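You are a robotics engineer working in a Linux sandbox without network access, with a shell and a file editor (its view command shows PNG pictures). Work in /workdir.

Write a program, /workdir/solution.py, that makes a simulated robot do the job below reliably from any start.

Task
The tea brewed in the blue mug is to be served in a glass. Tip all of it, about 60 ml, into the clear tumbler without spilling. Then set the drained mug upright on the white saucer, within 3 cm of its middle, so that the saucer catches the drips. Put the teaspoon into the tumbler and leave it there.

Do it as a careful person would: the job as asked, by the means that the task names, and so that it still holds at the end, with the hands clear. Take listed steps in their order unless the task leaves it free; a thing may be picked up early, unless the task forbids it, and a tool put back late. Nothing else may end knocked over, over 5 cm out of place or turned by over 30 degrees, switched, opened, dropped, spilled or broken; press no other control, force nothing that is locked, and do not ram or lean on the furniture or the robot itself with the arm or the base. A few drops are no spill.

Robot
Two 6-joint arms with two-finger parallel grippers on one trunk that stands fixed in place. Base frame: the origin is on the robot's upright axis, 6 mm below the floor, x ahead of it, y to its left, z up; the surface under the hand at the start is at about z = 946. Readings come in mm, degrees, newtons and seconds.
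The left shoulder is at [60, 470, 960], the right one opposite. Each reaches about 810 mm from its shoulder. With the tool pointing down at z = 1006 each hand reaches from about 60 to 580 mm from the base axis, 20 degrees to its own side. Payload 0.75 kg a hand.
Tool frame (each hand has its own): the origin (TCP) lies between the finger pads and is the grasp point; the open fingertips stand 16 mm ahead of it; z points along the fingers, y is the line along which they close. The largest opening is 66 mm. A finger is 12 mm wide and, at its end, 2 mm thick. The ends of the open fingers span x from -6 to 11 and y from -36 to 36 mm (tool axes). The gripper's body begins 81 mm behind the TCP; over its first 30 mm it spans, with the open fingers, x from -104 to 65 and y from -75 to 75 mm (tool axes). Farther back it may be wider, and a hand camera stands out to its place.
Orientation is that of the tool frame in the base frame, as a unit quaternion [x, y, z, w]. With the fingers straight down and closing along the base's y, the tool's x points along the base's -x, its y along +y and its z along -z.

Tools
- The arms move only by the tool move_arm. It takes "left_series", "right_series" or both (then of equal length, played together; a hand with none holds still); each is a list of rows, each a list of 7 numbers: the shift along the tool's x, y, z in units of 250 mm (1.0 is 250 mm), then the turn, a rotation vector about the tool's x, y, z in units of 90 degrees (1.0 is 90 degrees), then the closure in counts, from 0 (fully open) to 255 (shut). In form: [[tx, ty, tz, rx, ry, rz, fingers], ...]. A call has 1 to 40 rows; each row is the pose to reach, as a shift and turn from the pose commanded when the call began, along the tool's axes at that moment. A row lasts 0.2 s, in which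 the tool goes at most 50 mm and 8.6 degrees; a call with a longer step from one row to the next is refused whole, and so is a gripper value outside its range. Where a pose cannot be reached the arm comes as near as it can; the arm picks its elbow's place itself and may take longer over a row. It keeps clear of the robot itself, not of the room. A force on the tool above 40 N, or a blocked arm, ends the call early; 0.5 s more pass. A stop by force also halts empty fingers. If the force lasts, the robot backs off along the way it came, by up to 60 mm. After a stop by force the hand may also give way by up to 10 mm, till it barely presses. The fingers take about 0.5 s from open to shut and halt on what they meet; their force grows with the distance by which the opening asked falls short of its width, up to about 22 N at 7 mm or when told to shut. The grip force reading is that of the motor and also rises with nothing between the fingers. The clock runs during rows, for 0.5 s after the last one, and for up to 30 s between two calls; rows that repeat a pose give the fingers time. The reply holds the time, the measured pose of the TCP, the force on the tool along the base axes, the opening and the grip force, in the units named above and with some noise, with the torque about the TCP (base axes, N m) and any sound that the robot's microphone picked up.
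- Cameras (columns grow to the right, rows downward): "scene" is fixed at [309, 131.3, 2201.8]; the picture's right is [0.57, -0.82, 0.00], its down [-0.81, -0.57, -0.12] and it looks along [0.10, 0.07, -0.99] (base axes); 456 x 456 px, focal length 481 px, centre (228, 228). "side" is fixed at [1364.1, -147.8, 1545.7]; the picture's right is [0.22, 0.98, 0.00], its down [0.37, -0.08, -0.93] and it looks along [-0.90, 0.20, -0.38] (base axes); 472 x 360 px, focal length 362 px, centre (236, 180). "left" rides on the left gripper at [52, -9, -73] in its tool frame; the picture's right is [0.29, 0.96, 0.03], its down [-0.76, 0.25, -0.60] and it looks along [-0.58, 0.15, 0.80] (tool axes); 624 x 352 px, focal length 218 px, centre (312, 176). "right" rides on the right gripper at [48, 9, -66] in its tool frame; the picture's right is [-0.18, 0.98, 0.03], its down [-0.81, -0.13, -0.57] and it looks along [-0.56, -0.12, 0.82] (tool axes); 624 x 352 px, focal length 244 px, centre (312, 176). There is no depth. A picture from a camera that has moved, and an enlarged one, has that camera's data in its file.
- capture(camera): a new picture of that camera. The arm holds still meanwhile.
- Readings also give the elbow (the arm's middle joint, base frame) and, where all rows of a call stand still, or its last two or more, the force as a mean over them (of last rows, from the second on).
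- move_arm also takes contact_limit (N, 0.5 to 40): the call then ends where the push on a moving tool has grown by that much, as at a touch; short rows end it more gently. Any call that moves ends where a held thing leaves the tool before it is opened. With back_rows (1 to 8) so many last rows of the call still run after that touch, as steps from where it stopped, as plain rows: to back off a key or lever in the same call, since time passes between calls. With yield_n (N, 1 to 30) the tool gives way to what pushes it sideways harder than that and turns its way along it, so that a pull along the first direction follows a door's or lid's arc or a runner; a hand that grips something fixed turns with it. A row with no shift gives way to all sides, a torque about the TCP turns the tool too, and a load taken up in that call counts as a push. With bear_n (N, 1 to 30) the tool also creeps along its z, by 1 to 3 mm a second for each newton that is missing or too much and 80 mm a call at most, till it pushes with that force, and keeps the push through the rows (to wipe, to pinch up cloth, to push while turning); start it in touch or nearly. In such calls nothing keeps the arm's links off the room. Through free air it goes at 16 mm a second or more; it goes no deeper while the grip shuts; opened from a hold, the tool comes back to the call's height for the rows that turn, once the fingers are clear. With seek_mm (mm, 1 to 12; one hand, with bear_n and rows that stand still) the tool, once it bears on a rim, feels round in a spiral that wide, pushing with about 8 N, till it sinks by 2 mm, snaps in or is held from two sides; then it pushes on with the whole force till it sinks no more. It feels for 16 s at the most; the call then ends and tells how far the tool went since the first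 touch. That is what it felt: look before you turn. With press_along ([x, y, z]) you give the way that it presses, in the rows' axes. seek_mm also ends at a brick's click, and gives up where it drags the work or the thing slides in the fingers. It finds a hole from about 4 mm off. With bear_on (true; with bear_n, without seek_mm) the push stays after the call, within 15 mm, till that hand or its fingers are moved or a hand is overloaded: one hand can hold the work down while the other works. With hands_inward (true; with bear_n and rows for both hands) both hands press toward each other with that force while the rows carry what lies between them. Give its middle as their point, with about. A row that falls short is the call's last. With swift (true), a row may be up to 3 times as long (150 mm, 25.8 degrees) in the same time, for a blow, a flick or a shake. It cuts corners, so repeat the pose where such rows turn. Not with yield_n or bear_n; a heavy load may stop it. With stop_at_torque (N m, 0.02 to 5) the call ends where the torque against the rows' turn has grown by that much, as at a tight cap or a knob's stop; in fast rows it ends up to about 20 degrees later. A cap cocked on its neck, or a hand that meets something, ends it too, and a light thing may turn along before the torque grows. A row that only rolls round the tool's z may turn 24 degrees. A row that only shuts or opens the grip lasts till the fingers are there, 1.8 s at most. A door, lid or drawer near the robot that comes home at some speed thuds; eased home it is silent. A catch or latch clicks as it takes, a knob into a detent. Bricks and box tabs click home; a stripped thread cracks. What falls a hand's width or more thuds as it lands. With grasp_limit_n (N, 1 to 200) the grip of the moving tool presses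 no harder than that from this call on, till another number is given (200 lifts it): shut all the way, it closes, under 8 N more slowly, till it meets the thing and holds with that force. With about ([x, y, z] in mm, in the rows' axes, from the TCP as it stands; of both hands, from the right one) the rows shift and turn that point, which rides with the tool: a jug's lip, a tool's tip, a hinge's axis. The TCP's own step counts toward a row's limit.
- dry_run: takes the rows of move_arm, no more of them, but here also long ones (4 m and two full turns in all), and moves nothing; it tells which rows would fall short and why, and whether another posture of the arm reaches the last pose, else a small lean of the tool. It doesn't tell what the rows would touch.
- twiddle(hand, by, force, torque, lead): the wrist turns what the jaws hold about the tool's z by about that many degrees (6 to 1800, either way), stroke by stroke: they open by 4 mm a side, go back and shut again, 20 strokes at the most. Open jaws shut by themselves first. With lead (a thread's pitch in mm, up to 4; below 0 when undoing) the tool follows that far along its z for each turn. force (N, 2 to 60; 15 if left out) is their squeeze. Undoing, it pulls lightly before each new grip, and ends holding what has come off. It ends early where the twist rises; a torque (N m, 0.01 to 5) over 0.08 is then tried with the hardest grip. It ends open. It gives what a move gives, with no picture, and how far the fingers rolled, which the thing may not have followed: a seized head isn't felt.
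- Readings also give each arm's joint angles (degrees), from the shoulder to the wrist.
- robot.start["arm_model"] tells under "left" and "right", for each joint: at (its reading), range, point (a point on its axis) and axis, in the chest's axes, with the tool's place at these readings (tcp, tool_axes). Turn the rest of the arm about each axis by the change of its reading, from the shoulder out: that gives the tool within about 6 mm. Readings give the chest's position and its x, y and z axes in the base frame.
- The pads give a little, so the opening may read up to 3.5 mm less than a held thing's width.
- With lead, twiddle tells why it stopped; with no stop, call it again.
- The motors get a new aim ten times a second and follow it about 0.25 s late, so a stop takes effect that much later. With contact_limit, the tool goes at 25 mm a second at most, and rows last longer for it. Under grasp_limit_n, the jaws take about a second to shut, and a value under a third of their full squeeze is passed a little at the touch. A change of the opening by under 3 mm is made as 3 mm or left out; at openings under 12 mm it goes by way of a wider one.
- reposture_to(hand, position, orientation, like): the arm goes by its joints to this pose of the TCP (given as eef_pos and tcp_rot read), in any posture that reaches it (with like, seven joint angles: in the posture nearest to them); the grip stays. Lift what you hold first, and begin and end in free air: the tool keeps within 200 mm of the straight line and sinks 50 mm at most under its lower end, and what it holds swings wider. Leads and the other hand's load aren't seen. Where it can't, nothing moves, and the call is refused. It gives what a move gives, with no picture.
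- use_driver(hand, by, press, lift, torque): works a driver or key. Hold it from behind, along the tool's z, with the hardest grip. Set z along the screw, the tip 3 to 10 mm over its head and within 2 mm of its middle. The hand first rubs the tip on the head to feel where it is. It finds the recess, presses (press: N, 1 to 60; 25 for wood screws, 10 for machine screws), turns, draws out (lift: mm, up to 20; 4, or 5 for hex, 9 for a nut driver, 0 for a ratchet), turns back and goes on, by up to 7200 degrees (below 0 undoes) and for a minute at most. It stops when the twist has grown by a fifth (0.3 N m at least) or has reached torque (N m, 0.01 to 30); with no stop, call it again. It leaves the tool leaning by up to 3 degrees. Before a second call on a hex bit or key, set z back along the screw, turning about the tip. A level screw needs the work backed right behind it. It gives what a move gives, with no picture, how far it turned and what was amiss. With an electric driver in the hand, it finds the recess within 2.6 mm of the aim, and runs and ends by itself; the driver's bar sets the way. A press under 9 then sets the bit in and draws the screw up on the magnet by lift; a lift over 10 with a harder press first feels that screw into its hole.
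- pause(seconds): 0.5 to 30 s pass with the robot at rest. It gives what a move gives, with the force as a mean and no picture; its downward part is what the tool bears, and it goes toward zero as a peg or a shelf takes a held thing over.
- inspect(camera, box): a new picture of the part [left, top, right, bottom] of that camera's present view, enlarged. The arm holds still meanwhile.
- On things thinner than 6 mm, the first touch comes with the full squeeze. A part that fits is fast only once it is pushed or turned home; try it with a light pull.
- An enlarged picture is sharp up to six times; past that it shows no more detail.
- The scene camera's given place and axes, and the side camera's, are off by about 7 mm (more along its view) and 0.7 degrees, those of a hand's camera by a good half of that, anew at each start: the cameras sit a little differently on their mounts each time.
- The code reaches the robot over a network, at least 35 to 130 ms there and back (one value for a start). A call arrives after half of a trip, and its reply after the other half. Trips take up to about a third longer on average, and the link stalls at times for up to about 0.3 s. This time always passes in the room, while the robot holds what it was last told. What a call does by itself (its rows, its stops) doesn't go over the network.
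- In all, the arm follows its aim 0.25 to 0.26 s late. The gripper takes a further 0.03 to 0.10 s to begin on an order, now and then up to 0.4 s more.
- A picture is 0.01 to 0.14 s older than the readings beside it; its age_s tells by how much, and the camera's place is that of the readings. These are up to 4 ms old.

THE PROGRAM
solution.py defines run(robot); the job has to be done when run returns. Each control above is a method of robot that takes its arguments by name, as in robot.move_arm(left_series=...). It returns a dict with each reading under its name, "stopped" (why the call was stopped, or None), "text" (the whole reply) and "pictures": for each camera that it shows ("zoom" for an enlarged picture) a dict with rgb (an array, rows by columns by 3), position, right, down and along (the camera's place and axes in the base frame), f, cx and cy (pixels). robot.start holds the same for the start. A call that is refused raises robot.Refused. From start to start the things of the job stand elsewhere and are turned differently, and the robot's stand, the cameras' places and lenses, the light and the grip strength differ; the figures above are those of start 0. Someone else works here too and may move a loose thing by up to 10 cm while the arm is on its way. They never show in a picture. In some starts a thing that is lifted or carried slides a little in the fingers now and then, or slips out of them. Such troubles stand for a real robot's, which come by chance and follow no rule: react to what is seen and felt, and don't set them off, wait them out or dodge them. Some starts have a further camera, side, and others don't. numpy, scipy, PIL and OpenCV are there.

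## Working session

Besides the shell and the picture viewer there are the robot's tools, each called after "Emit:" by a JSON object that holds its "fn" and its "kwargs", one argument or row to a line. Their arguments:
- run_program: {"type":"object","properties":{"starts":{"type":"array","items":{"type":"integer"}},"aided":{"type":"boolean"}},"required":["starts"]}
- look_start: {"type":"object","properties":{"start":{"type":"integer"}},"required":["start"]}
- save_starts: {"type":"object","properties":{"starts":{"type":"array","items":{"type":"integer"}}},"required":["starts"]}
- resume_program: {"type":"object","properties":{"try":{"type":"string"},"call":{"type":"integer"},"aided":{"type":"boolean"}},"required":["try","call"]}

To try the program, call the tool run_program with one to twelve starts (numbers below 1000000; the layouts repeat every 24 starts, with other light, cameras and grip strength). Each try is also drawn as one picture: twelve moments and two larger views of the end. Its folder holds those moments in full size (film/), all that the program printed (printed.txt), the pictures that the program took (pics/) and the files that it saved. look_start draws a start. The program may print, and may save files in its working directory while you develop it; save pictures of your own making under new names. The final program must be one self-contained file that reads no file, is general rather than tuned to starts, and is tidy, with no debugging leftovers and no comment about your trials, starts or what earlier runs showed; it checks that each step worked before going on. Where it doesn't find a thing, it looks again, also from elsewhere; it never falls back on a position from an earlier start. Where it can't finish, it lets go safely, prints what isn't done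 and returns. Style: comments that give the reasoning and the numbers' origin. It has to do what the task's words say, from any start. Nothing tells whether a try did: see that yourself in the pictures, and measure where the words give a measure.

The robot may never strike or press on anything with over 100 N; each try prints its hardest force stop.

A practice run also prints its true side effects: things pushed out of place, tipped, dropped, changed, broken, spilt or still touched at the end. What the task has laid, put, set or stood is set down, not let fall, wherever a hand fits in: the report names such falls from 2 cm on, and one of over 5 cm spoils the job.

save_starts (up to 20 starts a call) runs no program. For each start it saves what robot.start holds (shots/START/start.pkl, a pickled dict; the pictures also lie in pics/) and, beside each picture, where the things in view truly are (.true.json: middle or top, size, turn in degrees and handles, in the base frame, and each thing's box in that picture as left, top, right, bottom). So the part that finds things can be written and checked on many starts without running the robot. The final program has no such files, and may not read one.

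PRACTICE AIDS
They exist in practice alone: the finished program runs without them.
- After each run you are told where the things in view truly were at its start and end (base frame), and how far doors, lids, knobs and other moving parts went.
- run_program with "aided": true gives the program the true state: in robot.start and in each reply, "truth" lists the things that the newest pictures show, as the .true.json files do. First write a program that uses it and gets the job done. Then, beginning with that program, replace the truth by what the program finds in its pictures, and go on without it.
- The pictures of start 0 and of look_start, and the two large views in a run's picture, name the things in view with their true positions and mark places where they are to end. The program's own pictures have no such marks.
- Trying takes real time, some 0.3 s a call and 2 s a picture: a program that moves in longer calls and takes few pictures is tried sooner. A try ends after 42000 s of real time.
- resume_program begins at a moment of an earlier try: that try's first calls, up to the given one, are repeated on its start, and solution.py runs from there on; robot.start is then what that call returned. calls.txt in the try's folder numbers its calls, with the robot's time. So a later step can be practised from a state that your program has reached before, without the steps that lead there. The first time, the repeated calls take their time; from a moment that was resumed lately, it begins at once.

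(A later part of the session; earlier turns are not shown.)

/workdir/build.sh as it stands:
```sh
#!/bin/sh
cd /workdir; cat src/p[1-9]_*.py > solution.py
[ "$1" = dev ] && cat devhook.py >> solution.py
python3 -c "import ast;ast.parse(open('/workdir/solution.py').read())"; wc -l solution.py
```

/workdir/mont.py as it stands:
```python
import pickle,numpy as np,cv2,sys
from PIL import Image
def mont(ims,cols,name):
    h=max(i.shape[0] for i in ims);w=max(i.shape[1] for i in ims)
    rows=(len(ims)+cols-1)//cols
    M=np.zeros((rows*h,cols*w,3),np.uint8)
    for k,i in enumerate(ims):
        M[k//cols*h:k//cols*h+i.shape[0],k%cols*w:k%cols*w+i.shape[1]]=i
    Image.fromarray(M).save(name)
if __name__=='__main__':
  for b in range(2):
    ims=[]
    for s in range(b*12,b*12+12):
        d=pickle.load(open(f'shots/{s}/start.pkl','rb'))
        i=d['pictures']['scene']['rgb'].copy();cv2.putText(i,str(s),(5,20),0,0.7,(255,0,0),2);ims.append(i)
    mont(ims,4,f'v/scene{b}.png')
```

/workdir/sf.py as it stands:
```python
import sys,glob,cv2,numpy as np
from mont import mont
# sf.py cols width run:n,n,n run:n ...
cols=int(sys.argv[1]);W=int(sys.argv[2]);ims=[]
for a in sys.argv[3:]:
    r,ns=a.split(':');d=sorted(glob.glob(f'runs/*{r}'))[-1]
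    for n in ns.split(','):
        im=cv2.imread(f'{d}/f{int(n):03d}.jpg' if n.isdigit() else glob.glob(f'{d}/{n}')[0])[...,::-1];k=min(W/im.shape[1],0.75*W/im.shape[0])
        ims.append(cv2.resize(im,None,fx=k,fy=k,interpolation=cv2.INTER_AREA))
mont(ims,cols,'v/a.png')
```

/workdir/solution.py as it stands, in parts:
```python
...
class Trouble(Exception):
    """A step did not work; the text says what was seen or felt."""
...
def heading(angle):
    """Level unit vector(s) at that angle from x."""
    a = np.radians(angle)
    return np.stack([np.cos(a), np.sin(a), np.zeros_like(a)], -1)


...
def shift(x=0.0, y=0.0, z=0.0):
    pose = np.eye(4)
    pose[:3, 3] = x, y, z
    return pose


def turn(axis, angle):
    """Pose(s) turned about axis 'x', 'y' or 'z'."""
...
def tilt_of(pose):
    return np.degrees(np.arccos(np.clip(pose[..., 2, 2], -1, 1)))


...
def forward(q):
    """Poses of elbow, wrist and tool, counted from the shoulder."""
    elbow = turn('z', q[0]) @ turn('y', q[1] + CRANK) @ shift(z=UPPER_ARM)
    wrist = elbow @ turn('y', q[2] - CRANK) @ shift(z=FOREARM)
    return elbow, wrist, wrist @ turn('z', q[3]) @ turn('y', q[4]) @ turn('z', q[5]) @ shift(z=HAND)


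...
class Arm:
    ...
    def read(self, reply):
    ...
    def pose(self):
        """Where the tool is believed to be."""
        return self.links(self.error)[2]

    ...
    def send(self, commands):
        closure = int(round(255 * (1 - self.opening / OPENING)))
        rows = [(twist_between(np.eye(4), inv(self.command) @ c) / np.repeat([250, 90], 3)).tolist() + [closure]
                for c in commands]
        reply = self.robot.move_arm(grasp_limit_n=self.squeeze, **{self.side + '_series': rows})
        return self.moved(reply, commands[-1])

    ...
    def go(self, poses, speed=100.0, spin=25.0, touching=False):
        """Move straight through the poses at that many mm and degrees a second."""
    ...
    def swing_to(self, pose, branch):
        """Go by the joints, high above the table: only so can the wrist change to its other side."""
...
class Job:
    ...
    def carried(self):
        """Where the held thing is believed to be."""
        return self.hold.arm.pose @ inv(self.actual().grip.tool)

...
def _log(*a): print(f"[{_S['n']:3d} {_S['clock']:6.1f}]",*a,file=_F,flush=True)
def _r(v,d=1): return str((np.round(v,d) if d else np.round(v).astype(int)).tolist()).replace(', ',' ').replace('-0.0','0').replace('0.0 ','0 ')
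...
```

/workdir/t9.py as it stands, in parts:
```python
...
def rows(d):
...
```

Emit:
{"fn": "run_program", "kwargs": {
  "starts": [11,35,18],
  "aided": true
}}

```text
start 11: the program ran to its end; ended at 27 s after 35 calls; force stops 1, the hardest at 40 N; side effects: blue mug is still touched; picture: runs/017_start11/film.png
truly, at the start (base frame, mm): blue mug middle [705.0, 166.0, 995.0], turned -109.0 degrees; tumbler middle [703.0, 302.0, 994.0], turned 30.0 degrees; saucer middle [382.0, 52.0, 958.0], turned -124.0 degrees; teaspoon middle [625.0, 491.0, 955.0], turned -53.0 degrees; bamboo trivet middle [448.0, -263.0, 952.0], turned -133.0 degrees
truly, at the end (base frame, mm): blue mug middle [698.0, 167.0, 1003.0], turned -99.0 degrees; tumbler middle [703.0, 302.0, 994.0], turned 30.0 degrees; saucer middle [382.0, 52.0, 958.0], turned -124.0 degrees; teaspoon middle [625.0, 491.0, 955.0], turned -53.0 degrees; near cable flap middle [916.0, 215.0, 945.0], turned to -0.0 degrees (shut 0.0, open 100.0); far cable flap middle [995.0, 207.0, 945.0], turned to -0.0 degrees (shut 0.0, open 100.0); bamboo trivet middle [448.0, -263.0, 952.0], turned -133.0 degrees; paper napkin middle [764.0, -277.0, 948.0], its own corners [[665.0, -190.0, 949.0], [637.0, -312.0, 948.0], [863.0, -364.0, 948.0], [891.0, -242.0, 948.0]], 100% lying open
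truly, parts that move: near cable flap turns from 0 (shut) to 100 (open) degrees: -0 at the start, -0 to -0 on the way, -0 at the end; far cable flap turns from 0 (shut) to 100 (open) degrees: -0 at the start, -0 to -0 on the way, -0 at the end
Stopped: x
clock 26.9 calls 35

start 35: the program ran to its end; ended at 25 s after 37 calls; force stops 1, the hardest at 40 N; side effects: blue mug is still touched; picture: runs/017_start35/film.png
truly, at the start (base frame, mm): blue mug middle [705.0, 166.0, 995.0], turned -109.0 degrees; tumbler middle [703.0, 302.0, 994.0], turned 30.0 degrees; saucer middle [382.0, 52.0, 958.0], turned -124.0 degrees; teaspoon middle [625.0, 491.0, 955.0], turned -53.0 degrees; bamboo trivet middle [448.0, -263.0, 952.0], turned -133.0 degrees
truly, at the end (base frame, mm): blue mug middle [710.0, 165.0, 1000.0], turned -106.0 degrees; tumbler middle [703.0, 302.0, 994.0], turned 30.0 degrees; saucer middle [382.0, 52.0, 958.0], turned -124.0 degrees; teaspoon middle [625.0, 491.0, 955.0], turned -53.0 degrees; near cable flap middle [916.0, 215.0, 945.0], turned to -0.0 degrees (shut 0.0, open 100.0); far cable flap middle [995.0, 207.0, 945.0], turned to -0.0 degrees (shut 0.0, open 100.0); bamboo trivet middle [448.0, -263.0, 952.0], turned -133.0 degrees; paper napkin middle [764.0, -277.0, 948.0], its own corners [[665.0, -190.0, 949.0], [637.0, -312.0, 948.0], [863.0, -364.0, 948.0], [891.0, -242.0, 948.0]], 100% lying open
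truly, parts that move: near cable flap turns from 0 (shut) to 100 (open) degrees: -0 at the start, -0 to -0 on the way, -0 at the end; far cable flap turns from 0 (shut) to 100 (open) degrees: -0 at the start, -0 to -0 on the way, -0 at the end
Stopped: x
clock 24.7 calls 37

start 18: the program ran to its end; ended at 47 s after 59 calls; force stops 0; side effects: none; picture: runs/017_start18/film.png
truly, at the start (base frame, mm): blue mug middle [670.0, 111.0, 994.0], turned -97.0 degrees; tumbler middle [603.0, 386.0, 992.0], turned 102.0 degrees; saucer middle [412.0, 142.0, 956.0], turned -95.0 degrees; teaspoon middle [602.0, 484.0, 953.0], turned 32.0 degrees; bamboo trivet middle [494.0, -260.0, 951.0], turned -50.0 degrees
truly, at the end (base frame, mm): blue mug middle [690.0, 103.0, 994.0], turned -85.0 degrees; tumbler middle [603.0, 386.0, 992.0], turned 102.0 degrees; saucer middle [412.0, 142.0, 956.0], turned -95.0 degrees; teaspoon middle [602.0, 484.0, 953.0], turned 32.0 degrees; near cable flap middle [901.0, 256.0, 944.0], turned to -0.0 degrees (shut 0.0, open 100.0); bamboo trivet middle [494.0, -260.0, 951.0], turned -50.0 degrees; far cable flap middle [980.0, 264.0, 944.0], turned to -0.0 degrees (shut 0.0, open 100.0); paper napkin middle [851.0, -257.0, 947.0], its own corners [[737.0, -192.0, 948.0], [734.0, -317.0, 947.0], [966.0, -322.0, 947.0], [969.0, -197.0, 947.0]], 100% lying open
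truly, parts that move: near cable flap turns from 0 (shut) to 100 (open) degrees: -0 at the start, -0 to -0 on the way, -0 at the end; far cable flap turns from 0 (shut) to 100 (open) degrees: -0 at the start, -0 to -0 on the way, -0 at the end
Stopped: done
clock 47.0 calls 59
```

```bash
cd /workdir && for s in 11 35 18; do echo $s; grep " X " runs/017_start$s/log.txt | cut -c16-; done
```

```text
11
cmd [44.2 55.5] q [45.6 56.5] err [1.4 1.0 -0.3 0.1] Frad -10.9 Fz -2.6 z 996.2 None
cmd [43.2 55.5] q [45.6 56.5] err [2.4 1.0 0.4 0] Frad 0.1 Fz -3.0 z 997.3 None
cmd [42.2 55.5] q [45.6 56.4] err [3.4 0.9 -0.2 0] Frad -0.4 Fz -7.9 z 997.4 None
cmd [41.2 55.5] q [44.9 56.1] err [3.7 0.6 -0.7 -0.1] Frad 10.8 Fz -8.6 z 1007.2 None
cmd [40.2 55.5] q [44.8 56.1] err [4.6 0.6 -1.3 -0.3] Frad 25.4 Fz -12.6 z 1008.2 None
cmd [39.2 55.5] q [44.7 56.5] err [5.5 1.0 -0.3 0.3] Frad -0.9 Fz -0.9 z 1008.1 STOP
35
cmd [42.9 52.7] q [44.5 53.3] err [1.5 0.6 -1.2 0.1] Frad -7.9 Fz -2.7 z 997.0 None
cmd [41.9 52.7] q [44.5 53.2] err [2.6 0.5 -0.2 0.3] Frad -2.6 Fz -6.4 z 997.1 None
cmd [40.9 52.7] q [44.5 53.3] err [3.5 0.6 -0.7 0.1] Frad 17.4 Fz -7.8 z 997.4 None
cmd [39.9 52.7] q [43.9 53.2] err [4.0 0.5 -1.4 0.2] Frad 16.8 Fz -10.3 z 1004.2 None
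cmd [38.9 52.7] q [43.9 53.2] err [4.9 0.5 0 0.3] Frad 28.2 Fz -11.7 z 1005.5 None
cmd [37.9 52.7] q [43.9 53.3] err [5.9 0.6 -0.1 0.2] Frad 6.0 Fz 1.6 z 1005.4 STOP
18
cmd [43.4 56.7] q [44.9 57.4] err [1.5 0.7 -0.6 0.1] Frad -1.9 Fz -1.1 z 995.7 None
cmd [42.4 56.7] q [44.9 57.3] err [2.5 0.7 -0.7 0.1] Frad 9.1 Fz -4.4 z 996.0 None
cmd [41.4 56.7] q [44.4 57.3] err [3.0 0.6 0 0.0] Frad 6.5 Fz -8.2 z 1002.7 None
cmd [40.4 56.7] q [43.4 57.4] err [3.0 0.8 -1.4 0.1] Frad 3.8 Fz -7.3 z 1014.1 None
cmd [39.4 56.7] q [42.4 57.2] err [3.0 0.6 -0.7 0.0] Frad 10.9 Fz -7.2 z 1028.7 None
cmd [38.4 56.7] q [41.3 57.2] err [2.9 0.6 0.8 0.0] Frad 15.3 Fz -6.0 z 1043.3 None
cmd [37.4 56.7] q [40.4 57.3] err [3.0 0.7 0.3 0.0] Frad 8.9 Fz -5.6 z 1054.9 None
cmd [36.4 56.7] q [39.4 57.2] err [3.0 0.5 -1.4 -0.2] Frad 1.2 Fz -6.7 z 1066.6 None
cmd [35.4 56.7] q [38.4 56.9] err [3.0 0.2 0.8 -0.3] Frad 17.8 Fz -4.5 z 1083.3 None
cmd [34.4 56.7] q [37.3 56.9] err [2.9 0.3 -1.7 -0.3] Frad 11.4 Fz -6.2 z 1095.1 None
cmd [35.4 56.7] q [37.4 56.9] err [2.0 0.2 1.3 -0.3] Frad 11.4 Fz -1.0 z 1096.4 None
cmd [36.4 56.7] q [37.3 57.2] err [0.9 0.5 1.1 0.0] Frad 4.7 Fz 0.2 z 1095.3 None
cmd [37.4 56.7] q [37.8 57.0] err [0.4 0.4 0.9 -0.3] Frad -6.0 Fz 3.5 z 1089.3 None
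cmd [38.4 56.7] q [39.1 57.0] err [0.7 0.4 1.2 -0.2] Frad -9.6 Fz 3.7 z 1073.7 None
cmd [39.4 56.7] q [40.1 57.1] err [0.7 0.4 -0.2 0] Frad -14.7 Fz 3.0 z 1059.9 None
cmd [39.4 57.7] q [40.2 57.5] err [0.8 -0.2 0.8 0] Frad 2.7 Fz 3.7 z 1056.4 None
cmd [39.4 58.7] q [40.2 58.6] err [0.8 0 0.5 0] Frad 2.5 Fz 2.3 z 1046.4 None
cmd [39.4 59.7] q [40.2 59.6] err [0.8 -0.1 0.4 0] Frad 2.6 Fz 1.9 z 1038.0 None
cmd [39.4 60.7] q [40.2 61.0] err [0.8 0.3 1.5 -0.2] Frad 3.9 Fz 0.6 z 1027.2 None
cmd [39.4 61.7] q [40.2 61.7] err [0.8 0 0.3 -0.1] Frad 3.3 Fz 2.3 z 1019.7 None
cmd [39.4 60.9] q [40.2 61.7] err [0.8 0.8 -0.9 0.0] Frad -14.6 Fz 1.5 z 1019.5 None
cmd [39.4 60.2] q [40.2 61.0] err [0.8 0.9 -0.4 -0.2] Frad -13.4 Fz 1.7 z 1024.8 None
cmd [38.4 60.2] q [40.2 61.0] err [1.7 0.8 -0.3 0.0] Frad -5.8 Fz -3.2 z 1026.0 None
cmd [37.4 60.2] q [40.2 60.8] err [2.8 0.7 0.1 -0.1] Frad 1.6 Fz -5.0 z 1026.7 None
cmd [36.4 60.2] q [39.3 60.9] err [2.9 0.7 0.6 -0.3] Frad 6.8 Fz -6.8 z 1038.0 None
cmd [35.4 60.2] q [38.5 60.7] err [3.1 0.5 -0.3 -0.3] Frad 5.0 Fz -6.7 z 1048.9 None
cmd [34.4 60.2] q [37.4 60.7] err [3.0 0.6 -1.1 -0.4] Frad 1.7 Fz -4.9 z 1061.7 None
cmd [33.4 60.2] q [36.5 60.4] err [3.1 0.3 -0.8 -0.5] Frad 9.3 Fz -5.4 z 1076.0 None
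cmd [32.4 60.2] q [35.1 60.5] err [2.7 0.3 -1.1 -0.4] Frad 16.5 Fz -4.8 z 1092.4 None
cmd [31.4 60.2] q [34.0 60.6] err [2.6 0.4 0.7 -0.2] Frad 20.1 Fz -3.2 z 1106.4 None
```

```bash
cd /workdir && cat > x3.py <<'E'

def _carry(self,poses,speed=0,spin=0):
    arm=self.hold.arm;e=np.eye(6)
    def test():
        base=arm.pose;q0=arm.q.copy();out=[]
        for d in (3.5,4.3,5.0,5.7,6.4,7):
            qc=q0-e[1]*d-e[2]*1.2;st=arm.send([shift(*arm.shoulder)@forward(qc)[2]] if d>4 else [shift(*arm.shoulder)@forward(qc+e[1]*1.5)[2],shift(*arm.shoulder)@forward(qc)[2]])
            out.append(f'{q0[1]-arm.q[1]:.1f}/{arm.q[1]-qc[1]:.1f}'+('S' if st else ''))
            if st or arm.q[1]-qc[1]>4.6: break
        el,wr,tl=forward(q0);m=self.carried()[:3,3]-arm.shoulder-arm.error[6:9];t=_S['truth']['blue mug']
        _log('X',_r(q0,0),'el,wr,tcp,mug',_r([np.hypot(*p[:2]) for p in(el[:3,3],wr[:3,3],tl[:3,3],m)],0),*out,'foot',t['foot_top_z'][0],'w',arm.width)
        arm.loaded=0.0;arm.go([base],30,touching=True);return base
    far=np.linalg.norm(arm.pose[:2,3]-arm.shoulder[:2])>680
    for k in range(6):
        base=test()
        arm.go([shift(*((-15 if far else 22)*heading(arm.q[0])))@base],30,touching=True)
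        if arm.q[2]<40: break
    raise Trouble('done')
Job.carry=_carry
E
./build.sh dev; cat x3.py >> solution.py; grep -E "TRUTH blue|open|best_h" runs/017_start18/log.txt | head -12
```

```text
1454 solution.py
[  0    0.0]    TRUTH blue mug [670, 111, 994] -97 0 [946, 1041] [[664, 57, 1002]]
[ 10    0.0] best_hold 6.34 left -1 mug p[72 2 58] z[0 0.95 -0.31] x[0 -0.31 -0.95] serves=True
[ 10    0.0] best_hold 7.16 left 1 mug p[72 2 58] z[0 0.95 -0.31] x[0 -0.31 -0.95] serves=True
[ 18   13.7]    TRUTH blue mug [675, 110, 994] -94 0 [946, 1041] [[671, 57, 1002]]
[ 20   13.7]    TRUTH blue mug [675, 111, 994] -94 0 [946, 1041] [[671, 57, 1002]]
[ 26   18.8]    TRUTH blue mug [686, 109, 994] -90 0 [946, 1041] [[686, 55, 1002]]
[ 27   19.8]    TRUTH blue mug [689, 106, 994] -88 0 [946, 1041] [[691, 53, 1002]]
[ 28   21.1]    TRUTH blue mug [690, 103, 994] -85 0 [946, 1041] [[694, 49, 1002]]
[ 28   21.1]  open 0.0 0.0
```

Emit:
{"fn": "run_program", "kwargs": {
  "starts": [11,35,10,5],
  "aided": true
}}

```text
start 11: the program ran to its end; ended at 69 s after 74 calls; force stops 0; side effects: blue mug is still touched; picture: runs/018_start11/film.png
truly, at the start (base frame, mm): blue mug middle [705.0, 166.0, 995.0], turned -109.0 degrees; tumbler middle [703.0, 302.0, 994.0], turned 30.0 degrees; saucer middle [382.0, 52.0, 958.0], turned -124.0 degrees; teaspoon middle [625.0, 491.0, 955.0], turned -53.0 degrees; bamboo trivet middle [448.0, -263.0, 952.0], turned -133.0 degrees
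truly, at the end (base frame, mm): blue mug middle [617.0, 205.0, 996.0], turned -104.0 degrees; tumbler middle [703.0, 302.0, 994.0], turned 30.0 degrees; saucer middle [382.0, 52.0, 958.0], turned -124.0 degrees; teaspoon middle [625.0, 491.0, 955.0], turned -53.0 degrees; near cable flap middle [916.0, 215.0, 945.0], turned to -0.0 degrees (shut 0.0, open 100.0); bamboo trivet middle [448.0, -263.0, 952.0], turned -133.0 degrees; far cable flap middle [995.0, 207.0, 945.0], turned to -0.0 degrees (shut 0.0, open 100.0)
truly, parts that move: near cable flap turns from 0 (shut) to 100 (open) degrees: -0 at the start, -0 to -0 on the way, -0 at the end; far cable flap turns from 0 (shut) to 100 (open) degrees: -0 at the start, -0 to -0 on the way, -0 at the end
Stopped: done
clock 68.9 calls 74

start 35: the program ran to its end; ended at 67 s after 77 calls; force stops 0; side effects: blue mug is still touched; picture: runs/018_start35/film.png
truly, at the start (base frame, mm): blue mug middle [705.0, 166.0, 995.0], turned -109.0 degrees; tumbler middle [703.0, 302.0, 994.0], turned 30.0 degrees; saucer middle [382.0, 52.0, 958.0], turned -124.0 degrees; teaspoon middle [625.0, 491.0, 955.0], turned -53.0 degrees; bamboo trivet middle [448.0, -263.0, 952.0], turned -133.0 degrees
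truly, at the end (base frame, mm): blue mug middle [633.0, 216.0, 997.0], turned -106.0 degrees; tumbler middle [703.0, 302.0, 994.0], turned 30.0 degrees; saucer middle [382.0, 52.0, 958.0], turned -124.0 degrees; teaspoon middle [625.0, 491.0, 955.0], turned -53.0 degrees; near cable flap middle [916.0, 215.0, 945.0], turned to -0.0 degrees (shut 0.0, open 100.0); bamboo trivet middle [448.0, -263.0, 952.0], turned -133.0 degrees; far cable flap middle [995.0, 207.0, 945.0], turned to -0.0 degrees (shut 0.0, open 100.0)
truly, parts that move: near cable flap turns from 0 (shut) to 100 (open) degrees: -0 at the start, -0 to -0 on the way, -0 at the end; far cable flap turns from 0 (shut) to 100 (open) degrees: -0 at the start, -0 to -0 on the way, -0 at the end
Stopped: done
clock 67.2 calls 77

start 10: the program ran to its end; ended at 10 s after 20 calls; force stops 0; side effects: blue mug is still touched; picture: runs/018_start10/film.png
truly, at the start (base frame, mm): blue mug middle [670.0, -340.0, 989.0], turned -98.0 degrees; tumbler middle [483.0, -170.0, 987.0], turned -164.0 degrees; saucer middle [436.0, -419.0, 951.0], turned 15.0 degrees; teaspoon middle [508.0, -41.0, 948.0], turned 116.0 degrees; bamboo trivet middle [404.0, -761.0, 945.0], turned -85.0 degrees
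truly, at the end (base frame, mm): blue mug middle [672.0, -342.0, 989.0], turned -102.0 degrees; tumbler middle [483.0, -170.0, 987.0], turned -164.0 degrees; saucer middle [436.0, -419.0, 951.0], turned 15.0 degrees; teaspoon middle [508.0, -41.0, 948.0], turned 116.0 degrees; near cable flap middle [884.0, -315.0, 939.0], turned to -0.0 degrees (shut 0.0, open 100.0); far cable flap middle [963.0, -320.0, 938.0], turned to -0.0 degrees (shut 0.0, open 100.0); sugar bowl lid middle [707.0, 135.0, 1017.0], turned -120.0 degrees; sugar bowl middle [707.0, 135.0, 974.0], turned -120.0 degrees; plug charger middle [1111.0, -162.0, 954.0], turned -10.0 degrees
truly, parts that move: near cable flap turns from 0 (shut) to 100 (open) degrees: -0 at the start, -0 to -0 on the way, -0 at the end; far cable flap turns from 0 (shut) to 100 (open) degrees: -0 at the start, -0 to -0 on the way, -0 at the end
Stopped: the right hand does not see the mug
clock 9.8 calls 20

start 5: the program ran to its end; ended at 71 s after 78 calls; force stops 0; side effects: blue mug is still touched; picture: runs/018_start5/film.png
truly, at the start (base frame, mm): blue mug middle [570.0, -159.0, 979.0], turned -81.0 degrees; tumbler middle [478.0, 63.0, 978.0], turned -84.0 degrees; saucer middle [348.0, -276.0, 942.0], turned 61.0 degrees; teaspoon middle [587.0, 241.0, 939.0], turned -168.0 degrees; bamboo trivet middle [469.0, -488.0, 936.0], turned -56.0 degrees; milk jug middle [652.0, 490.0, 982.0], turned 77.0 degrees
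truly, at the end (base frame, mm): blue mug middle [677.0, -92.0, 982.0], turned -68.0 degrees; tumbler middle [478.0, 63.0, 978.0], turned -84.0 degrees; saucer middle [348.0, -276.0, 942.0], turned 61.0 degrees; teaspoon middle [587.0, 241.0, 939.0], turned -168.0 degrees; near cable flap middle [854.0, -44.0, 929.0], turned to -0.0 degrees (shut 0.0, open 100.0); far cable flap middle [933.0, -45.0, 929.0], turned to -0.0 degrees (shut 0.0, open 100.0); milk jug middle [652.0, 490.0, 982.0], turned 77.0 degrees; paper napkin middle [744.0, -547.0, 932.0], its own corners [[638.0, -469.0, 933.0], [620.0, -592.0, 932.0], [849.0, -625.0, 932.0], [867.0, -502.0, 932.0]], 100% lying open; bamboo trivet middle [469.0, -488.0, 936.0], turned -56.0 degrees
truly, parts that move: near cable flap turns from 0 (shut) to 100 (open) degrees: -0 at the start, -0 to -0 on the way, -0 at the end; far cable flap turns from 0 (shut) to 100 (open) degrees: -0 at the start, -0 to -0 on the way, -0 at the end
Stopped: done
clock 71.2 calls 78
```

```bash
cd /workdir && for s in 11 35 10 5; do echo $s; grep -E " X |STOPPED" runs/018_start$s/log.txt | cut -c14-170; done
```

```text
11
X [-37 46 56 -102 -27 96] el,wr,tcp,mug [257 550 726 702] 0.0/3.5 0.2/4.1 0.2/4.8 foot 946.0 w 7.8
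X [-37 42 63 -94 -27 88] el,wr,tcp,mug [246 535 711 689] 0.1/3.4 0.5/3.8 0.9/4.1 1.8/3.9 2.4/4.0 3.2/3.8 foot 985.0 w 7.8
X [-38 39 70 -86 -27 79] el,wr,tcp,mug [235 519 696 676] 0.0/3.5 0.4/3.9 1.1/3.9 1.7/4.0 2.4/4.0 3.1/3.9 foot 987.0 w 7.8
X [-38 36 75 -79 -27 73] el,wr,tcp,mug [225 504 681 661] -0.0/3.5 0.5/3.8 1.1/3.9 1.8/3.9 2.5/3.9 3.2/3.8 foot 984.0 w 7.8
X [-38 33 81 -73 -28 66] el,wr,tcp,mug [214 488 666 647] 0.1/3.4 0.4/3.9 1.3/3.7 1.9/3.8 2.7/3.7 3.2/3.8 foot 983.0 w 7.8
X [-39 30 86 -68 -29 60] el,wr,tcp,mug [203 471 650 631] 0.1/3.4 0.8/3.5 1.4/3.6 2.1/3.6 2.9/3.5 3.3/3.7 foot 982.0 w 7.8
35
X [-33 44 55 37 20 -41] el,wr,tcp,mug [251 548 726 714] -0.0/3.5 0.4/3.9 0.7/4.3 0.6/5.1 foot 945.0 w 9.4
X [-33 40 62 46 17 -48] el,wr,tcp,mug [238 531 711 700] -0.0/3.5 0.4/3.9 1.2/3.8 1.7/4.0 2.5/3.9 3.1/3.9 foot 981.0 w 9.2
X [-33 36 69 57 15 -59] el,wr,tcp,mug [226 515 696 687] 0.0/3.5 0.3/4.0 1.1/3.9 1.8/3.9 2.5/3.9 3.2/3.8 foot 985.0 w 9.0
X [-33 33 75 71 13 -72] el,wr,tcp,mug [214 499 681 674] 0.1/3.4 0.5/3.8 1.2/3.8 1.9/3.8 2.5/3.9 3.1/3.9 foot 985.0 w 9.0
X [-33 30 81 85 12 -87] el,wr,tcp,mug [203 483 666 659] 0.1/3.4 0.7/3.6 1.3/3.7 2.1/3.6 2.7/3.7 3.3/3.7 foot 984.0 w 9.0
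X [-33 28 86 98 12 -99] el,wr,tcp,mug [192 467 650 646] 0.0/3.5 0.7/3.6 1.4/3.6 2.1/3.6 2.9/3.5 3.5/3.5 foot 987.0 w 9.0
10
5
X [32 20 98 -94 22 105] el,wr,tcp,mug [159 423 592 616] 0.5/3.0 1.0/3.3 1.9/3.1 2.4/3.3 3.0/3.4 3.9/3.1 foot 965.0 w 9.2
X [32 24 93 -90 23 101] el,wr,tcp,mug [175 444 614 640] -0.0/3.5 0.8/3.5 1.5/3.5 2.3/3.4 2.7/3.7 3.5/3.5 foot 972.0 w 9.2
X [32 27 87 -87 23 97] el,wr,tcp,mug [190 464 635 661] -0.1/3.6 0.8/3.5 1.6/3.4 2.2/3.5 2.8/3.6 3.6/3.4 foot 974.0 w 9.0
X [32 31 81 -83 23 92] el,wr,tcp,mug [206 485 657 684] -0.1/3.6 0.5/3.8 1.2/3.8 2.0/3.7 2.8/3.6 3.4/3.6 foot 973.0 w 9.0
X [32 35 74 -78 23 87] el,wr,tcp,mug [222 506 678 706] -0.1/3.6 0.8/3.5 1.3/3.7 1.8/3.9 2.5/3.9 3.3/3.7 foot 973.0 w 9.0
X [32 40 66 -72 23 80] el,wr,tcp,mug [238 527 701 730] -0.0/3.5 0.2/4.1 0.8/4.2 1.4/4.3 2.5/3.9 3.0/4.0 foot 973.0 w 9.0
```

```bash
cd /workdir
cat > x3.py <<'E'

def _work(self):
    arm=self.arms[0];R=self.robot
    P=shift(700,470,1100)@turn('y',115)
    arm.swing_to(P,1)
    def mv(rows,**k):
        o=R.move_arm(left_series=rows,**k);arm.read(o);_log('X',rows[-1][:3],k,_r(arm.reading[:3,3]),_r(arm.q[[1,2,4]]),_r(tilt_of(arm.reading)),o['left_ft_force'],(o['stopped'] or '')[:150])
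    Z=[0]*7
    _log('X cmd',_r(arm.command[:3,3]),_r(tilt_of(arm.command)))
    up=[[-.04*k,0,0,0,0,0,0] for k in(1,2,3,4)];dn=[[.04*k,0,0,0,0,0,0] for k in(1,2,3,4)]
    mv([Z]);mv(up);mv(dn);mv(up,contact_limit=3);mv([Z]);mv([Z]);mv(up);mv(dn);mv(up);mv(dn);mv(dn,contact_limit=0.5);mv([Z]);mv(up);mv(dn)
_w=Job.work
def _carry(self,poses,speed=0,spin=0):
    arm=self.hold.arm;R=self.robot
    def mv(d,g=255,n=4):
        v=arm.reading[:3,:3].T@np.array(d)/250
        o=R.move_arm(left_series=[[*(v*k/n).tolist(),0,0,0,g] for k in range(1,n+1)]);arm.read(o);_log('X',d,_r(arm.reading[:3,3]),_r(arm.q[[1,2,4]]),_r(tilt_of(arm.reading)),o['left_ft_force'],_S['truth']['blue mug']['foot_top_z'][0],(o['stopped'] or '')[:50])
    _log('X cmd',_r(arm.command[:3,3]),_r(tilt_of(arm.command)))
    mv([0,0,0]);mv([6,-5,55]);mv([-10,8,30]);mv([0,0,0]);mv([0,0,0]);mv([0,0,20]);mv([0,0,20]);mv([0,0,-40])
    raise Trouble('done')
Job.carry=_carry
Job.work=lambda s:(_w if 'milk jug' not in _S['truth'] else _work)(s)
E
./build.sh dev; cat x3.py >> solution.py; sed -n '/== take/,$p' runs/017_start18/log.txt | head -32 | cut -c1-150;  sed -n '/best_hold/,$p' runs/018_start10/log.txt | head -32 | cut -c1-150; python3 sf.py 3 520 017_start18:12,14,16 018_start10:10,12,14
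```

```text
1454 solution.py
[ 10    0.0] == take
[ 11    9.2]  swing l at [580 83 1183] off [0.8 -1.2 3.0 -0.6 -0.9 0] q [-41 21 65 -147 -25 145]
[ 12   10.8]  move l 5 at [588 77 1093] off [0.1 -0.1 0.4 -0.2 -0.4 0.2] q [-41 24 77 -117 -15 114] w 65.9 
[ 14   10.8]   fit 9 confirm.examine v1.00 s0.92 blue [0.4 -0.1 3.1 0 0 0.0]
[ 14   10.8]   fit 10 take.sight v0.75 s0.40 blue [-2.5 2.2 2.5 -1.2 -0.7 -1.0]
[ 15   12.4]  move l 4 at [592 73 1034] off [-1.0 0.7 0.5 -0.4 -0.3 0.4] q [-41 28 81 -83 -14 78] w 65.9 
[ 17   12.4]   fit 11 confirm.examine v1.00 s0.92 blue [0.5 -0.1 3.4 0 0 0.0]
[ 17   12.4]   fit 12 take.sight v0.86 s0.83 blue [1.4 6.7 6.0 5.3 -2.9 0.3]
[ 17   12.4]   learn left d [2.6 -14.8 -13.0 -4.3 3.7 -0.4] res [0.8 1.6 -0.9 1.0 0.8 -0.1] slip [0 0 0 0 0 0.0] sc 3.2
[ 18   13.7]    TRUTH blue mug [675, 110, 994] -94 0 [946, 1041] [[671, 57, 1002]]
[ 18   13.7]  move l 2 at [619 54 1010] off [-2.4 -4.3 3.4 -0.5 -0.4 -0.7] q [-40 33 76 -79 -14 80] w 65.9 
[ 20   13.7]    TRUTH blue mug [675, 111, 994] -94 0 [946, 1041] [[671, 57, 1002]]
[ 20   13.7]   fit 13 confirm.examine v0.91 s0.91 blue [0.8 0.2 2.6 0 0 2.7]
[ 20   13.7]   fit 14 take.sight v0.83 s0.77 blue [-0.2 0.7 -0.1 0.6 -0.1 2.6]
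[ 20   13.7]   learn left d [-3.4 -1.3 0.5 0.1 -0.3 0.0] res [1.6 0.3 -0.1 0.7 -0.4 2.6] slip [0 0 0 0 0 0.0] sc 2.0
[ 21   15.2]  move l 3 at [636 53 1002] off [1.8 1.5 -0.2 -0.3 -0.6 0.4] q [-39 37 71 -86 -14 87] w 23.9 
[ 22   15.9]  move l 1 at [635 52 1001] off [1.0 0.4 -0.9 -0.3 -0.3 0.2] q [-39 37 71 -87 -14 88] w 23.9 
[ 24   15.9]   fit 15 confirm.examine v1.00 s0.94 blue [0.9 0.1 3.3 0 0 2.7]
[ 24   15.9]   fit 16 take.sight v0.60 s0.91 blue [-3.2 1.2 0.6 1.2 0.7 2.3]
[ 24   15.9]   learn left d [-0.8 0.2 -0.4 -0.2 -0.1 -0.4] res [0.1 0.2 0.2 1.0 0.6 2.0] slip [0 0 0 0 0 0.0] sc 1.6
[ 25   17.2]  move l 1 at [638 49 1000] off [0.6 -1.2 -0.5 -0.4 -0.5 -0.2] q [-39 38 69 -91 -14 92] w 23.9 
[ 26   18.8]    TRUTH blue mug [686, 109, 994] -90 0 [946, 1041] [[686, 55, 1002]]
[ 26   18.8]  move l 5 at [659 37 997] off [-0.6 -2.1 3.9 -0.3 -1.1 -0.5] q [-38 44 60 -106 -14 108] w 23.9 
[ 27   19.8]    TRUTH blue mug [689, 106, 994] -88 0 [946, 1041] [[691, 53, 1002]]
[ 27   19.8]  move l 2 at [664 37 996] off [-0.4 -0.6 -1.4 -0.2 -0.6 -0.2] q [-38 45 57 -113 -14 115] w 16.0 T
[ 28   21.1]    TRUTH blue mug [690, 103, 994] -85 0 [946, 1041] [[694, 49, 1002]]
[ 28   21.1]  open 0.0 0.0
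[ 30   23.0] X cmd [43.4 56.7] q [44.9 57.4] err [1.5 0.7 -0.6 0.1] Frad -1.9 Fz -1.1 z 995.7 None
[ 31   23.8] X cmd [42.4 56.7] q [44.9 57.3] err [2.5 0.7 -0.7 0.1] Frad 9.1 Fz -4.4 z 996.0 None
[ 32   24.6] X cmd [41.4 56.7] q [44.4 57.3] err [3.0 0.6 0 0.0] Frad 6.5 Fz -8.2 z 1002.7 None
[ 33   25.4] X cmd [40.4 56.7] q [43.4 57.4] err [3.0 0.8 -1.4 0.1] Frad 3.8 Fz -7.3 z 1014.1 None
[ 34   26.1] X cmd [39.4 56.7] q [42.4 57.2] err [3.0 0.6 -0.7 0.0] Frad 10.9 Fz -7.2 z 1028.7 None
[ 10    0.0] best_hold 2.78 right 1 mug p[72 -2 58] z[0 -0.9 -0.44] x[0 0.44 -0.9] serves=True
[ 10    0.0] == take
[ 11    5.6]  swing r at [614 -266 1178] off [0.2 -0.5 -1.5 -0.2 0 -0.1] q [32 17 65 -49 53 57]
[ 12    7.2]  move r 5 at [633 -255 1094] off [0 -1.0 -1.1 -0.1 0 -0.5] q [32 22 74 -59 45 72] w 66.0 
[ 14    7.2]   fit 9 confirm.examine v0.95 s0.79 blue [-0.2 1.3 5.4 0 0 1.4]
[ 14    7.2]   fit 10 take.sight v0.65 s0.48 blue [-0.2 0.9 -0.7 0.3 -0.1 0.1]
[ 15    8.6]  move r 3 at [645 -247 1041] off [0.2 -1.0 -0.8 -0.2 0 -0.5] q [32 27 76 -66 42 81] w 66.0 
[ 17    8.6]   fit 11 confirm.examine v0.97 s0.80 blue [-0.2 1.3 5.6 0 0 1.2]
[ 17    8.6]   fit 12 take.sight v0.77 s0.20 blue [0.8 -1.2 1.0 0.4 -0.3 0.4]
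[ 18    9.8]    TRUTH blue mug [672, -342, 989] -102 0 [941, 1036] [[661, -394, 997]]
[ 18    9.8]  move r 2 at [669 -244 1015] off [-1.2 4.8 2.1 -0.2 -0.4 -0.1] q [31 33 72 -68 39 83] w 65.9 
[ 20    9.8]   fit 13 confirm.examine v0.93 s0.76 blue [-0.3 1.8 6.7 0 0 -4.1]
[ 20    9.8]   fit 14 take.sight v0.82 s0.08 blue [4.4 1.2 1.4 -0.1 0.3 0.0]
[ 20    9.8] TROUBLE in take the right hand does not see the mug
[ 20    9.8] END
```

Emit:
{"fn": "run_program", "kwargs": {
  "starts": [11,22],
  "aided": true
}}

```text
start 11: the program ran to its end; ended at 36 s after 40 calls; force stops 1, the hardest at 40 N; side effects: blue mug is still touched; picture: runs/019_start11/film.png
truly, at the start (base frame, mm): blue mug middle [705.0, 166.0, 995.0], turned -109.0 degrees; tumbler middle [703.0, 302.0, 994.0], turned 30.0 degrees; saucer middle [382.0, 52.0, 958.0], turned -124.0 degrees; teaspoon middle [625.0, 491.0, 955.0], turned -53.0 degrees; bamboo trivet middle [448.0, -263.0, 952.0], turned -133.0 degrees
truly, at the end (base frame, mm): blue mug middle [702.0, 165.0, 1029.0], turned -102.0 degrees; tumbler middle [703.0, 302.0, 994.0], turned 30.0 degrees; saucer middle [382.0, 52.0, 958.0], turned -124.0 degrees; teaspoon middle [625.0, 491.0, 955.0], turned -53.0 degrees; near cable flap middle [916.0, 215.0, 945.0], turned to -0.0 degrees (shut 0.0, open 100.0); bamboo trivet middle [448.0, -263.0, 952.0], turned -133.0 degrees; far cable flap middle [995.0, 207.0, 945.0], turned to -0.0 degrees (shut 0.0, open 100.0); paper napkin middle [764.0, -277.0, 948.0], its own corners [[665.0, -190.0, 949.0], [637.0, -312.0, 948.0], [863.0, -364.0, 948.0], [891.0, -242.0, 948.0]], 100% lying open
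truly, parts that move: near cable flap turns from 0 (shut) to 100 (open) degrees: -0 at the start, -0 to -0 on the way, -0 at the end; far cable flap turns from 0 (shut) to 100 (open) degrees: -0 at the start, -0 to -0 on the way, -0 at the end
Stopped: done
clock 35.7 calls 40

start 22: the program ran to its end; ended at 19 s after 15 calls; force stops 0; side effects: none; picture: runs/019_start22/film.png
truly, at the start (base frame, mm): blue mug middle [636.0, -425.0, 993.0], turned -95.0 degrees; tumbler middle [446.0, -96.0, 991.0], turned -149.0 degrees; saucer middle [405.0, -470.0, 955.0], turned -147.0 degrees; teaspoon middle [342.0, -77.0, 952.0], turned -124.0 degrees; bamboo trivet middle [469.0, -697.0, 949.0], turned -98.0 degrees; milk jug middle [621.0, 315.0, 995.0], turned 136.0 degrees
truly, at the end (base frame, mm): blue mug middle [636.0, -425.0, 993.0], turned -95.0 degrees; tumbler middle [446.0, -96.0, 991.0], turned -149.0 degrees; saucer middle [405.0, -470.0, 955.0], turned -147.0 degrees; teaspoon middle [342.0, -77.0, 952.0], turned -124.0 degrees; wooden tray middle [783.0, 622.0, 978.0], turned -1.0 degrees; milk jug middle [621.0, 315.0, 995.0], turned 136.0 degrees; vacuum flask middle [903.0, 376.0, 1072.0], turned -87.0 degrees; flask cup middle [903.0, 376.0, 1177.0], turned -87.0 degrees; sugar bowl lid middle [656.0, 170.0, 1021.0], turned -134.0 degrees; sugar bowl middle [656.0, 170.0, 978.0], turned -134.0 degrees; bamboo trivet middle [469.0, -697.0, 949.0], turned -98.0 degrees; water jug middle [1088.0, 398.0, 1050.0], turned 71.0 degrees; spare napkin middle [729.0, 856.0, 946.0], its own corners [[611.0, 914.0, 947.0], [615.0, 790.0, 946.0], [847.0, 797.0, 946.0], [842.0, 922.0, 946.0]], 100% lying open
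clock 19.1 calls 15
```

```bash
cd /workdir && for s in 11 22; do echo $s; grep -E " X " runs/019_start$s/log.txt | cut -c14-250; done
```

```text
11
X cmd [690.4 109.8 1020.7] 105.2
X [0, 0, 0] [689.0 108.9 1008.6] [45.5 56.6 -26.7] 106.3 [-15.8, 12.9, 1.0] 944.0 
X [6, -5, 55] [696.1 104.8 1055.7] [46.5 45.2 -31.1] 107.0 [-22.1, 19.2, -4.4] 990.0 
X [-10, 8, 30] [692.5 107.6 1036.6] [46.4 47.2 -32.0] 110.0 [4.8, -4.2, -0.2] 970.0 stopped in row 4 (left hand): the force on the too
X [0, 0, 0] [692.5 107.5 1036.6] [46.4 47.1 -32.0] 110.0 [4.9, -3.4, 0.6] 970.0 
X [0, 0, 0] [692.5 107.5 1036.6] [46.4 47.1 -32.0] 110.0 [3.9, -2.8, -0.3] 970.0 
X [0, 0, 20] [692.8 106.8 1052.5] [46.5 43.7 -33.9] 110.4 [-20.3, 16.8, -6.9] 985.0 
X [0, 0, 20] [692.1 107.5 1066.0] [46.6 40.7 -36.3] 110.9 [-15.8, 14.1, -8.6] 999.0 
X [0, 0, -40] [692.9 107.5 1040.4] [46.4 46.5 -32.2] 109.9 [3.9, -4.5, 2.6] 974.0 
22
X cmd [702.3 471.7 1112.3] 113.2
X [0, 0, 0] {} [700.5 470.1 1099.8] [20.6 76.2 18.2] 115.0 [-20.6, -0.1, -4.4] 
X [-0.16, 0, 0] {} [717.4 470.3 1137.4] [23.8 64.3 26.4] 114.5 [-24.6, -0.1, -9.6] 
X [0.16, 0, 0] {} [708.0 470.3 1081.2] [23.0 75.2 18.4] 116.5 [26.8, -1.0, 3.9] 
X [-0.16, 0, 0] {'contact_limit': 3} [707.9 470.7 1082.8] [23.0 74.8 18.9] 116.7 [3.5, 0.1, 2.6] stopped in row 1 (left hand): the force on the tool changed by as much as was asked; the commanded pose now lies on the row's line, as far a
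X [0, 0, 0] {} [707.9 470.7 1082.8] [23.0 74.8 18.9] 116.7 [3.1, -0.2, 2.7] 
X [0, 0, 0] {} [707.9 470.7 1082.8] [23.0 74.8 18.9] 116.7 [3.4, 0.0, 2.9] 
X [-0.16, 0, 0] {} [722.9 470.2 1122.5] [25.5 63.7 26.7] 115.8 [-25.3, -0.7, -9.4] 
X [0.16, 0, 0] {} [711.5 470.3 1065.2] [24.5 74.9 18.4] 117.9 [26.2, -0.2, 2.3] 
X [-0.16, 0, 0] {} [722.8 470.2 1121.7] [25.5 63.8 26.5] 115.8 [-24.6, 0.2, -9.0] 
X [0.16, 0, 0] {} [712.7 470.2 1065.9] [24.8 74.4 18.7] 117.9 [26.3, -1.1, 2.8] 
X [0.16, 0, 0] {'contact_limit': 0.5} [706.3 470.1 1055.9] [23.9 77.6 16.6] 118.2 [-16.1, -0.1, -6.4] stopped in row 2 (left hand): the force on the tool changed by as much as was asked; the commanded pose now lies on the row's line, as 
X [0, 0, 0] {} [706.3 470.1 1055.9] [23.9 77.6 16.6] 118.2 [-17.4, -0.2, -6.8] 
X [-0.16, 0, 0] {} [723.3 469.4 1098.8] [26.2 66.3 24.8] 117.2 [-24.9, -0.2, -8.2] 
X [0.16, 0, 0] {} [711.7 469.9 1043.2] [25.7 76.5 16.9] 119.2 [25.8, -1.3, 2.4] 
```

View /workdir/v/a.png

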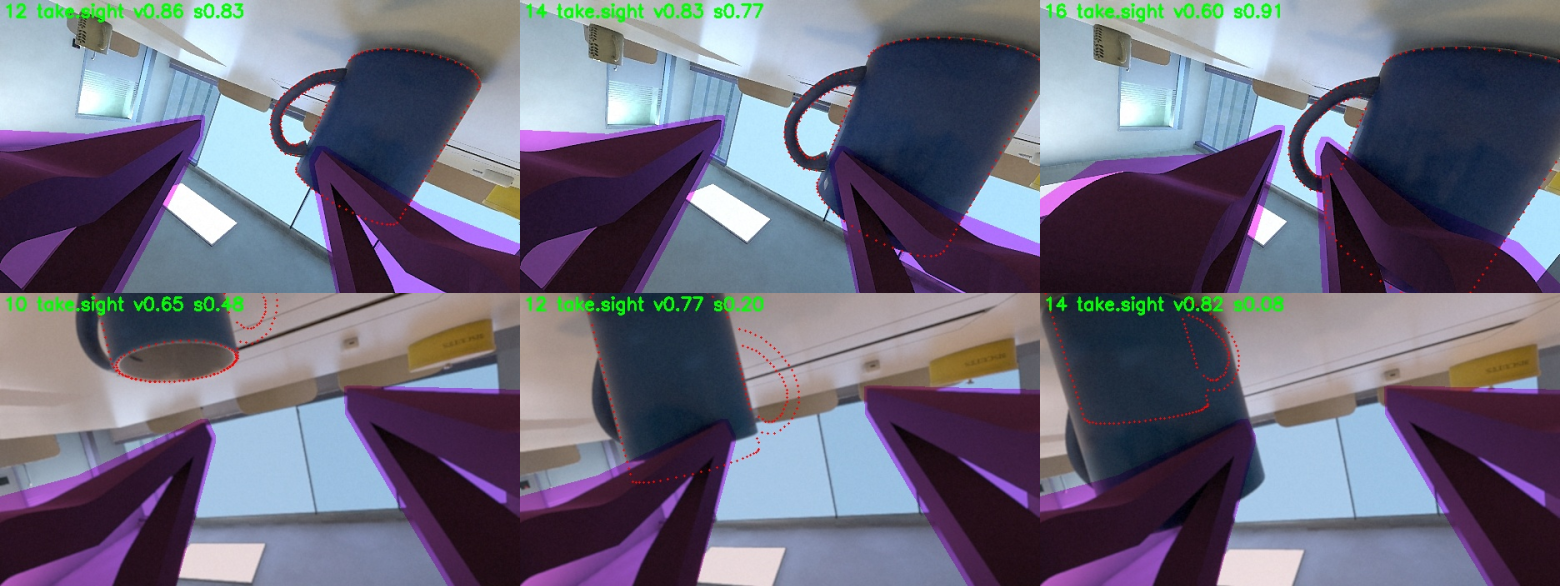

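```bash
cd /workdir && head -22 runs/018_start10/log.txt | cut -c1-130; ls runs/018_start10/pics | head -20 | tr '\n' ' '; python3 sf.py 3 520 018_start10:1,2,6,7,pics/008_zoom.png
```

```text
[  0    0.0]    TRUTH blue mug [670, -340, 989] -98 0 [941, 1036] [[663, -393, 997]]
[  0    0.0]    TRUTH tumbler [483, -170, 987] -164 0 [941, 1033] 
[  0    0.0]    TRUTH saucer [436, -419, 951] 15 0 [941, 961] 
[  0    0.0]    TRUTH teaspoon [508, -41, 948] 116 0 [941, 955] [[516, -59, 948]]
[  0    0.0] == survey
[  2    0.0]   fit 1 find.examine v1.00 s0.78 blue [0.4 -1.5 0.1 0 0 3.4]
[  3    0.0]   fit 2 find.examine v1.00 s0.81 blue [-0.1 0 -0.3 0 0 3.1]
[  3    0.0] find mug ('[676.4 -316.9 940.0]', '54.4', 'above', '-0.3')
[  4    0.0]   fit 3 find.examine v1.00 s0.99 dark [-0.6 -0.8 -5.7 0 0 0]
[  4    0.0] find glass ('[487.8 -164.3 940.0]', '0', 'above', '-5.7')
[  5    0.0]   fit 4 find.examine v1.00 s1.00 pale [-1.7 -2.2 -8.1 0 0 0]
[  5    0.0] find saucer ('[440.6 -412.3 940.0]', '0', 'above', '-8.1')
[  6    0.0]   fit 5 find.examine v1.00 s0.98 detail [0.2 -0.6 3.7 0 0 0.1]
[  6    0.0] find spoon ('[512.3 -35.6 940.0]', '116.1', 'above', '3.7')
[  6    0.0] level 5.7 {'mug': '[676.6 -318.3]', 'glass': '[487.0 -164.9]', 'saucer': '[439.7 -414.1]', 'spoon': '[511.7 -35.5]'}
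[  6    0.0] == survey
[  8    0.0]   fit 6 find.examine v1.00 s1.00 dark [-0.3 0.3 1.1 0 0 0]
[  8    0.0] find glass ('[487.0 -165.0 940.0]', '0', 'above', '1.1')
[  9    0.0]   fit 7 find.examine v1.00 s0.80 blue [-0.8 0 4.6 0 0 0.0]
[ 10    0.0]   fit 8 find.examine v1.00 s0.81 blue [-0.4 1.4 5.4 0 0 3.1]
[ 10    0.0] find mug ('[676.6 -318.3 940.0]', '60.1', 'above', '5.4')
[ 10    0.0] best_hold 2.78 right 1 mug p[72 -2 58] z[0 -0.9 -0.44] x[0 0.44 -0.9] serves=True
000_left.json 000_left.png 000_right.json 000_right.png 000_scene.json 000_scene.png 000_side.json 000_side.png 001_scene.json 001_scene.png 002_zoom.json 002_zoom.png 003_zoom.json 003_zoom.png 004_zoom.json 004_zoom.png 005_zoom.json 005_zoom.png 006_zoom.json 006_zoom.png 
```

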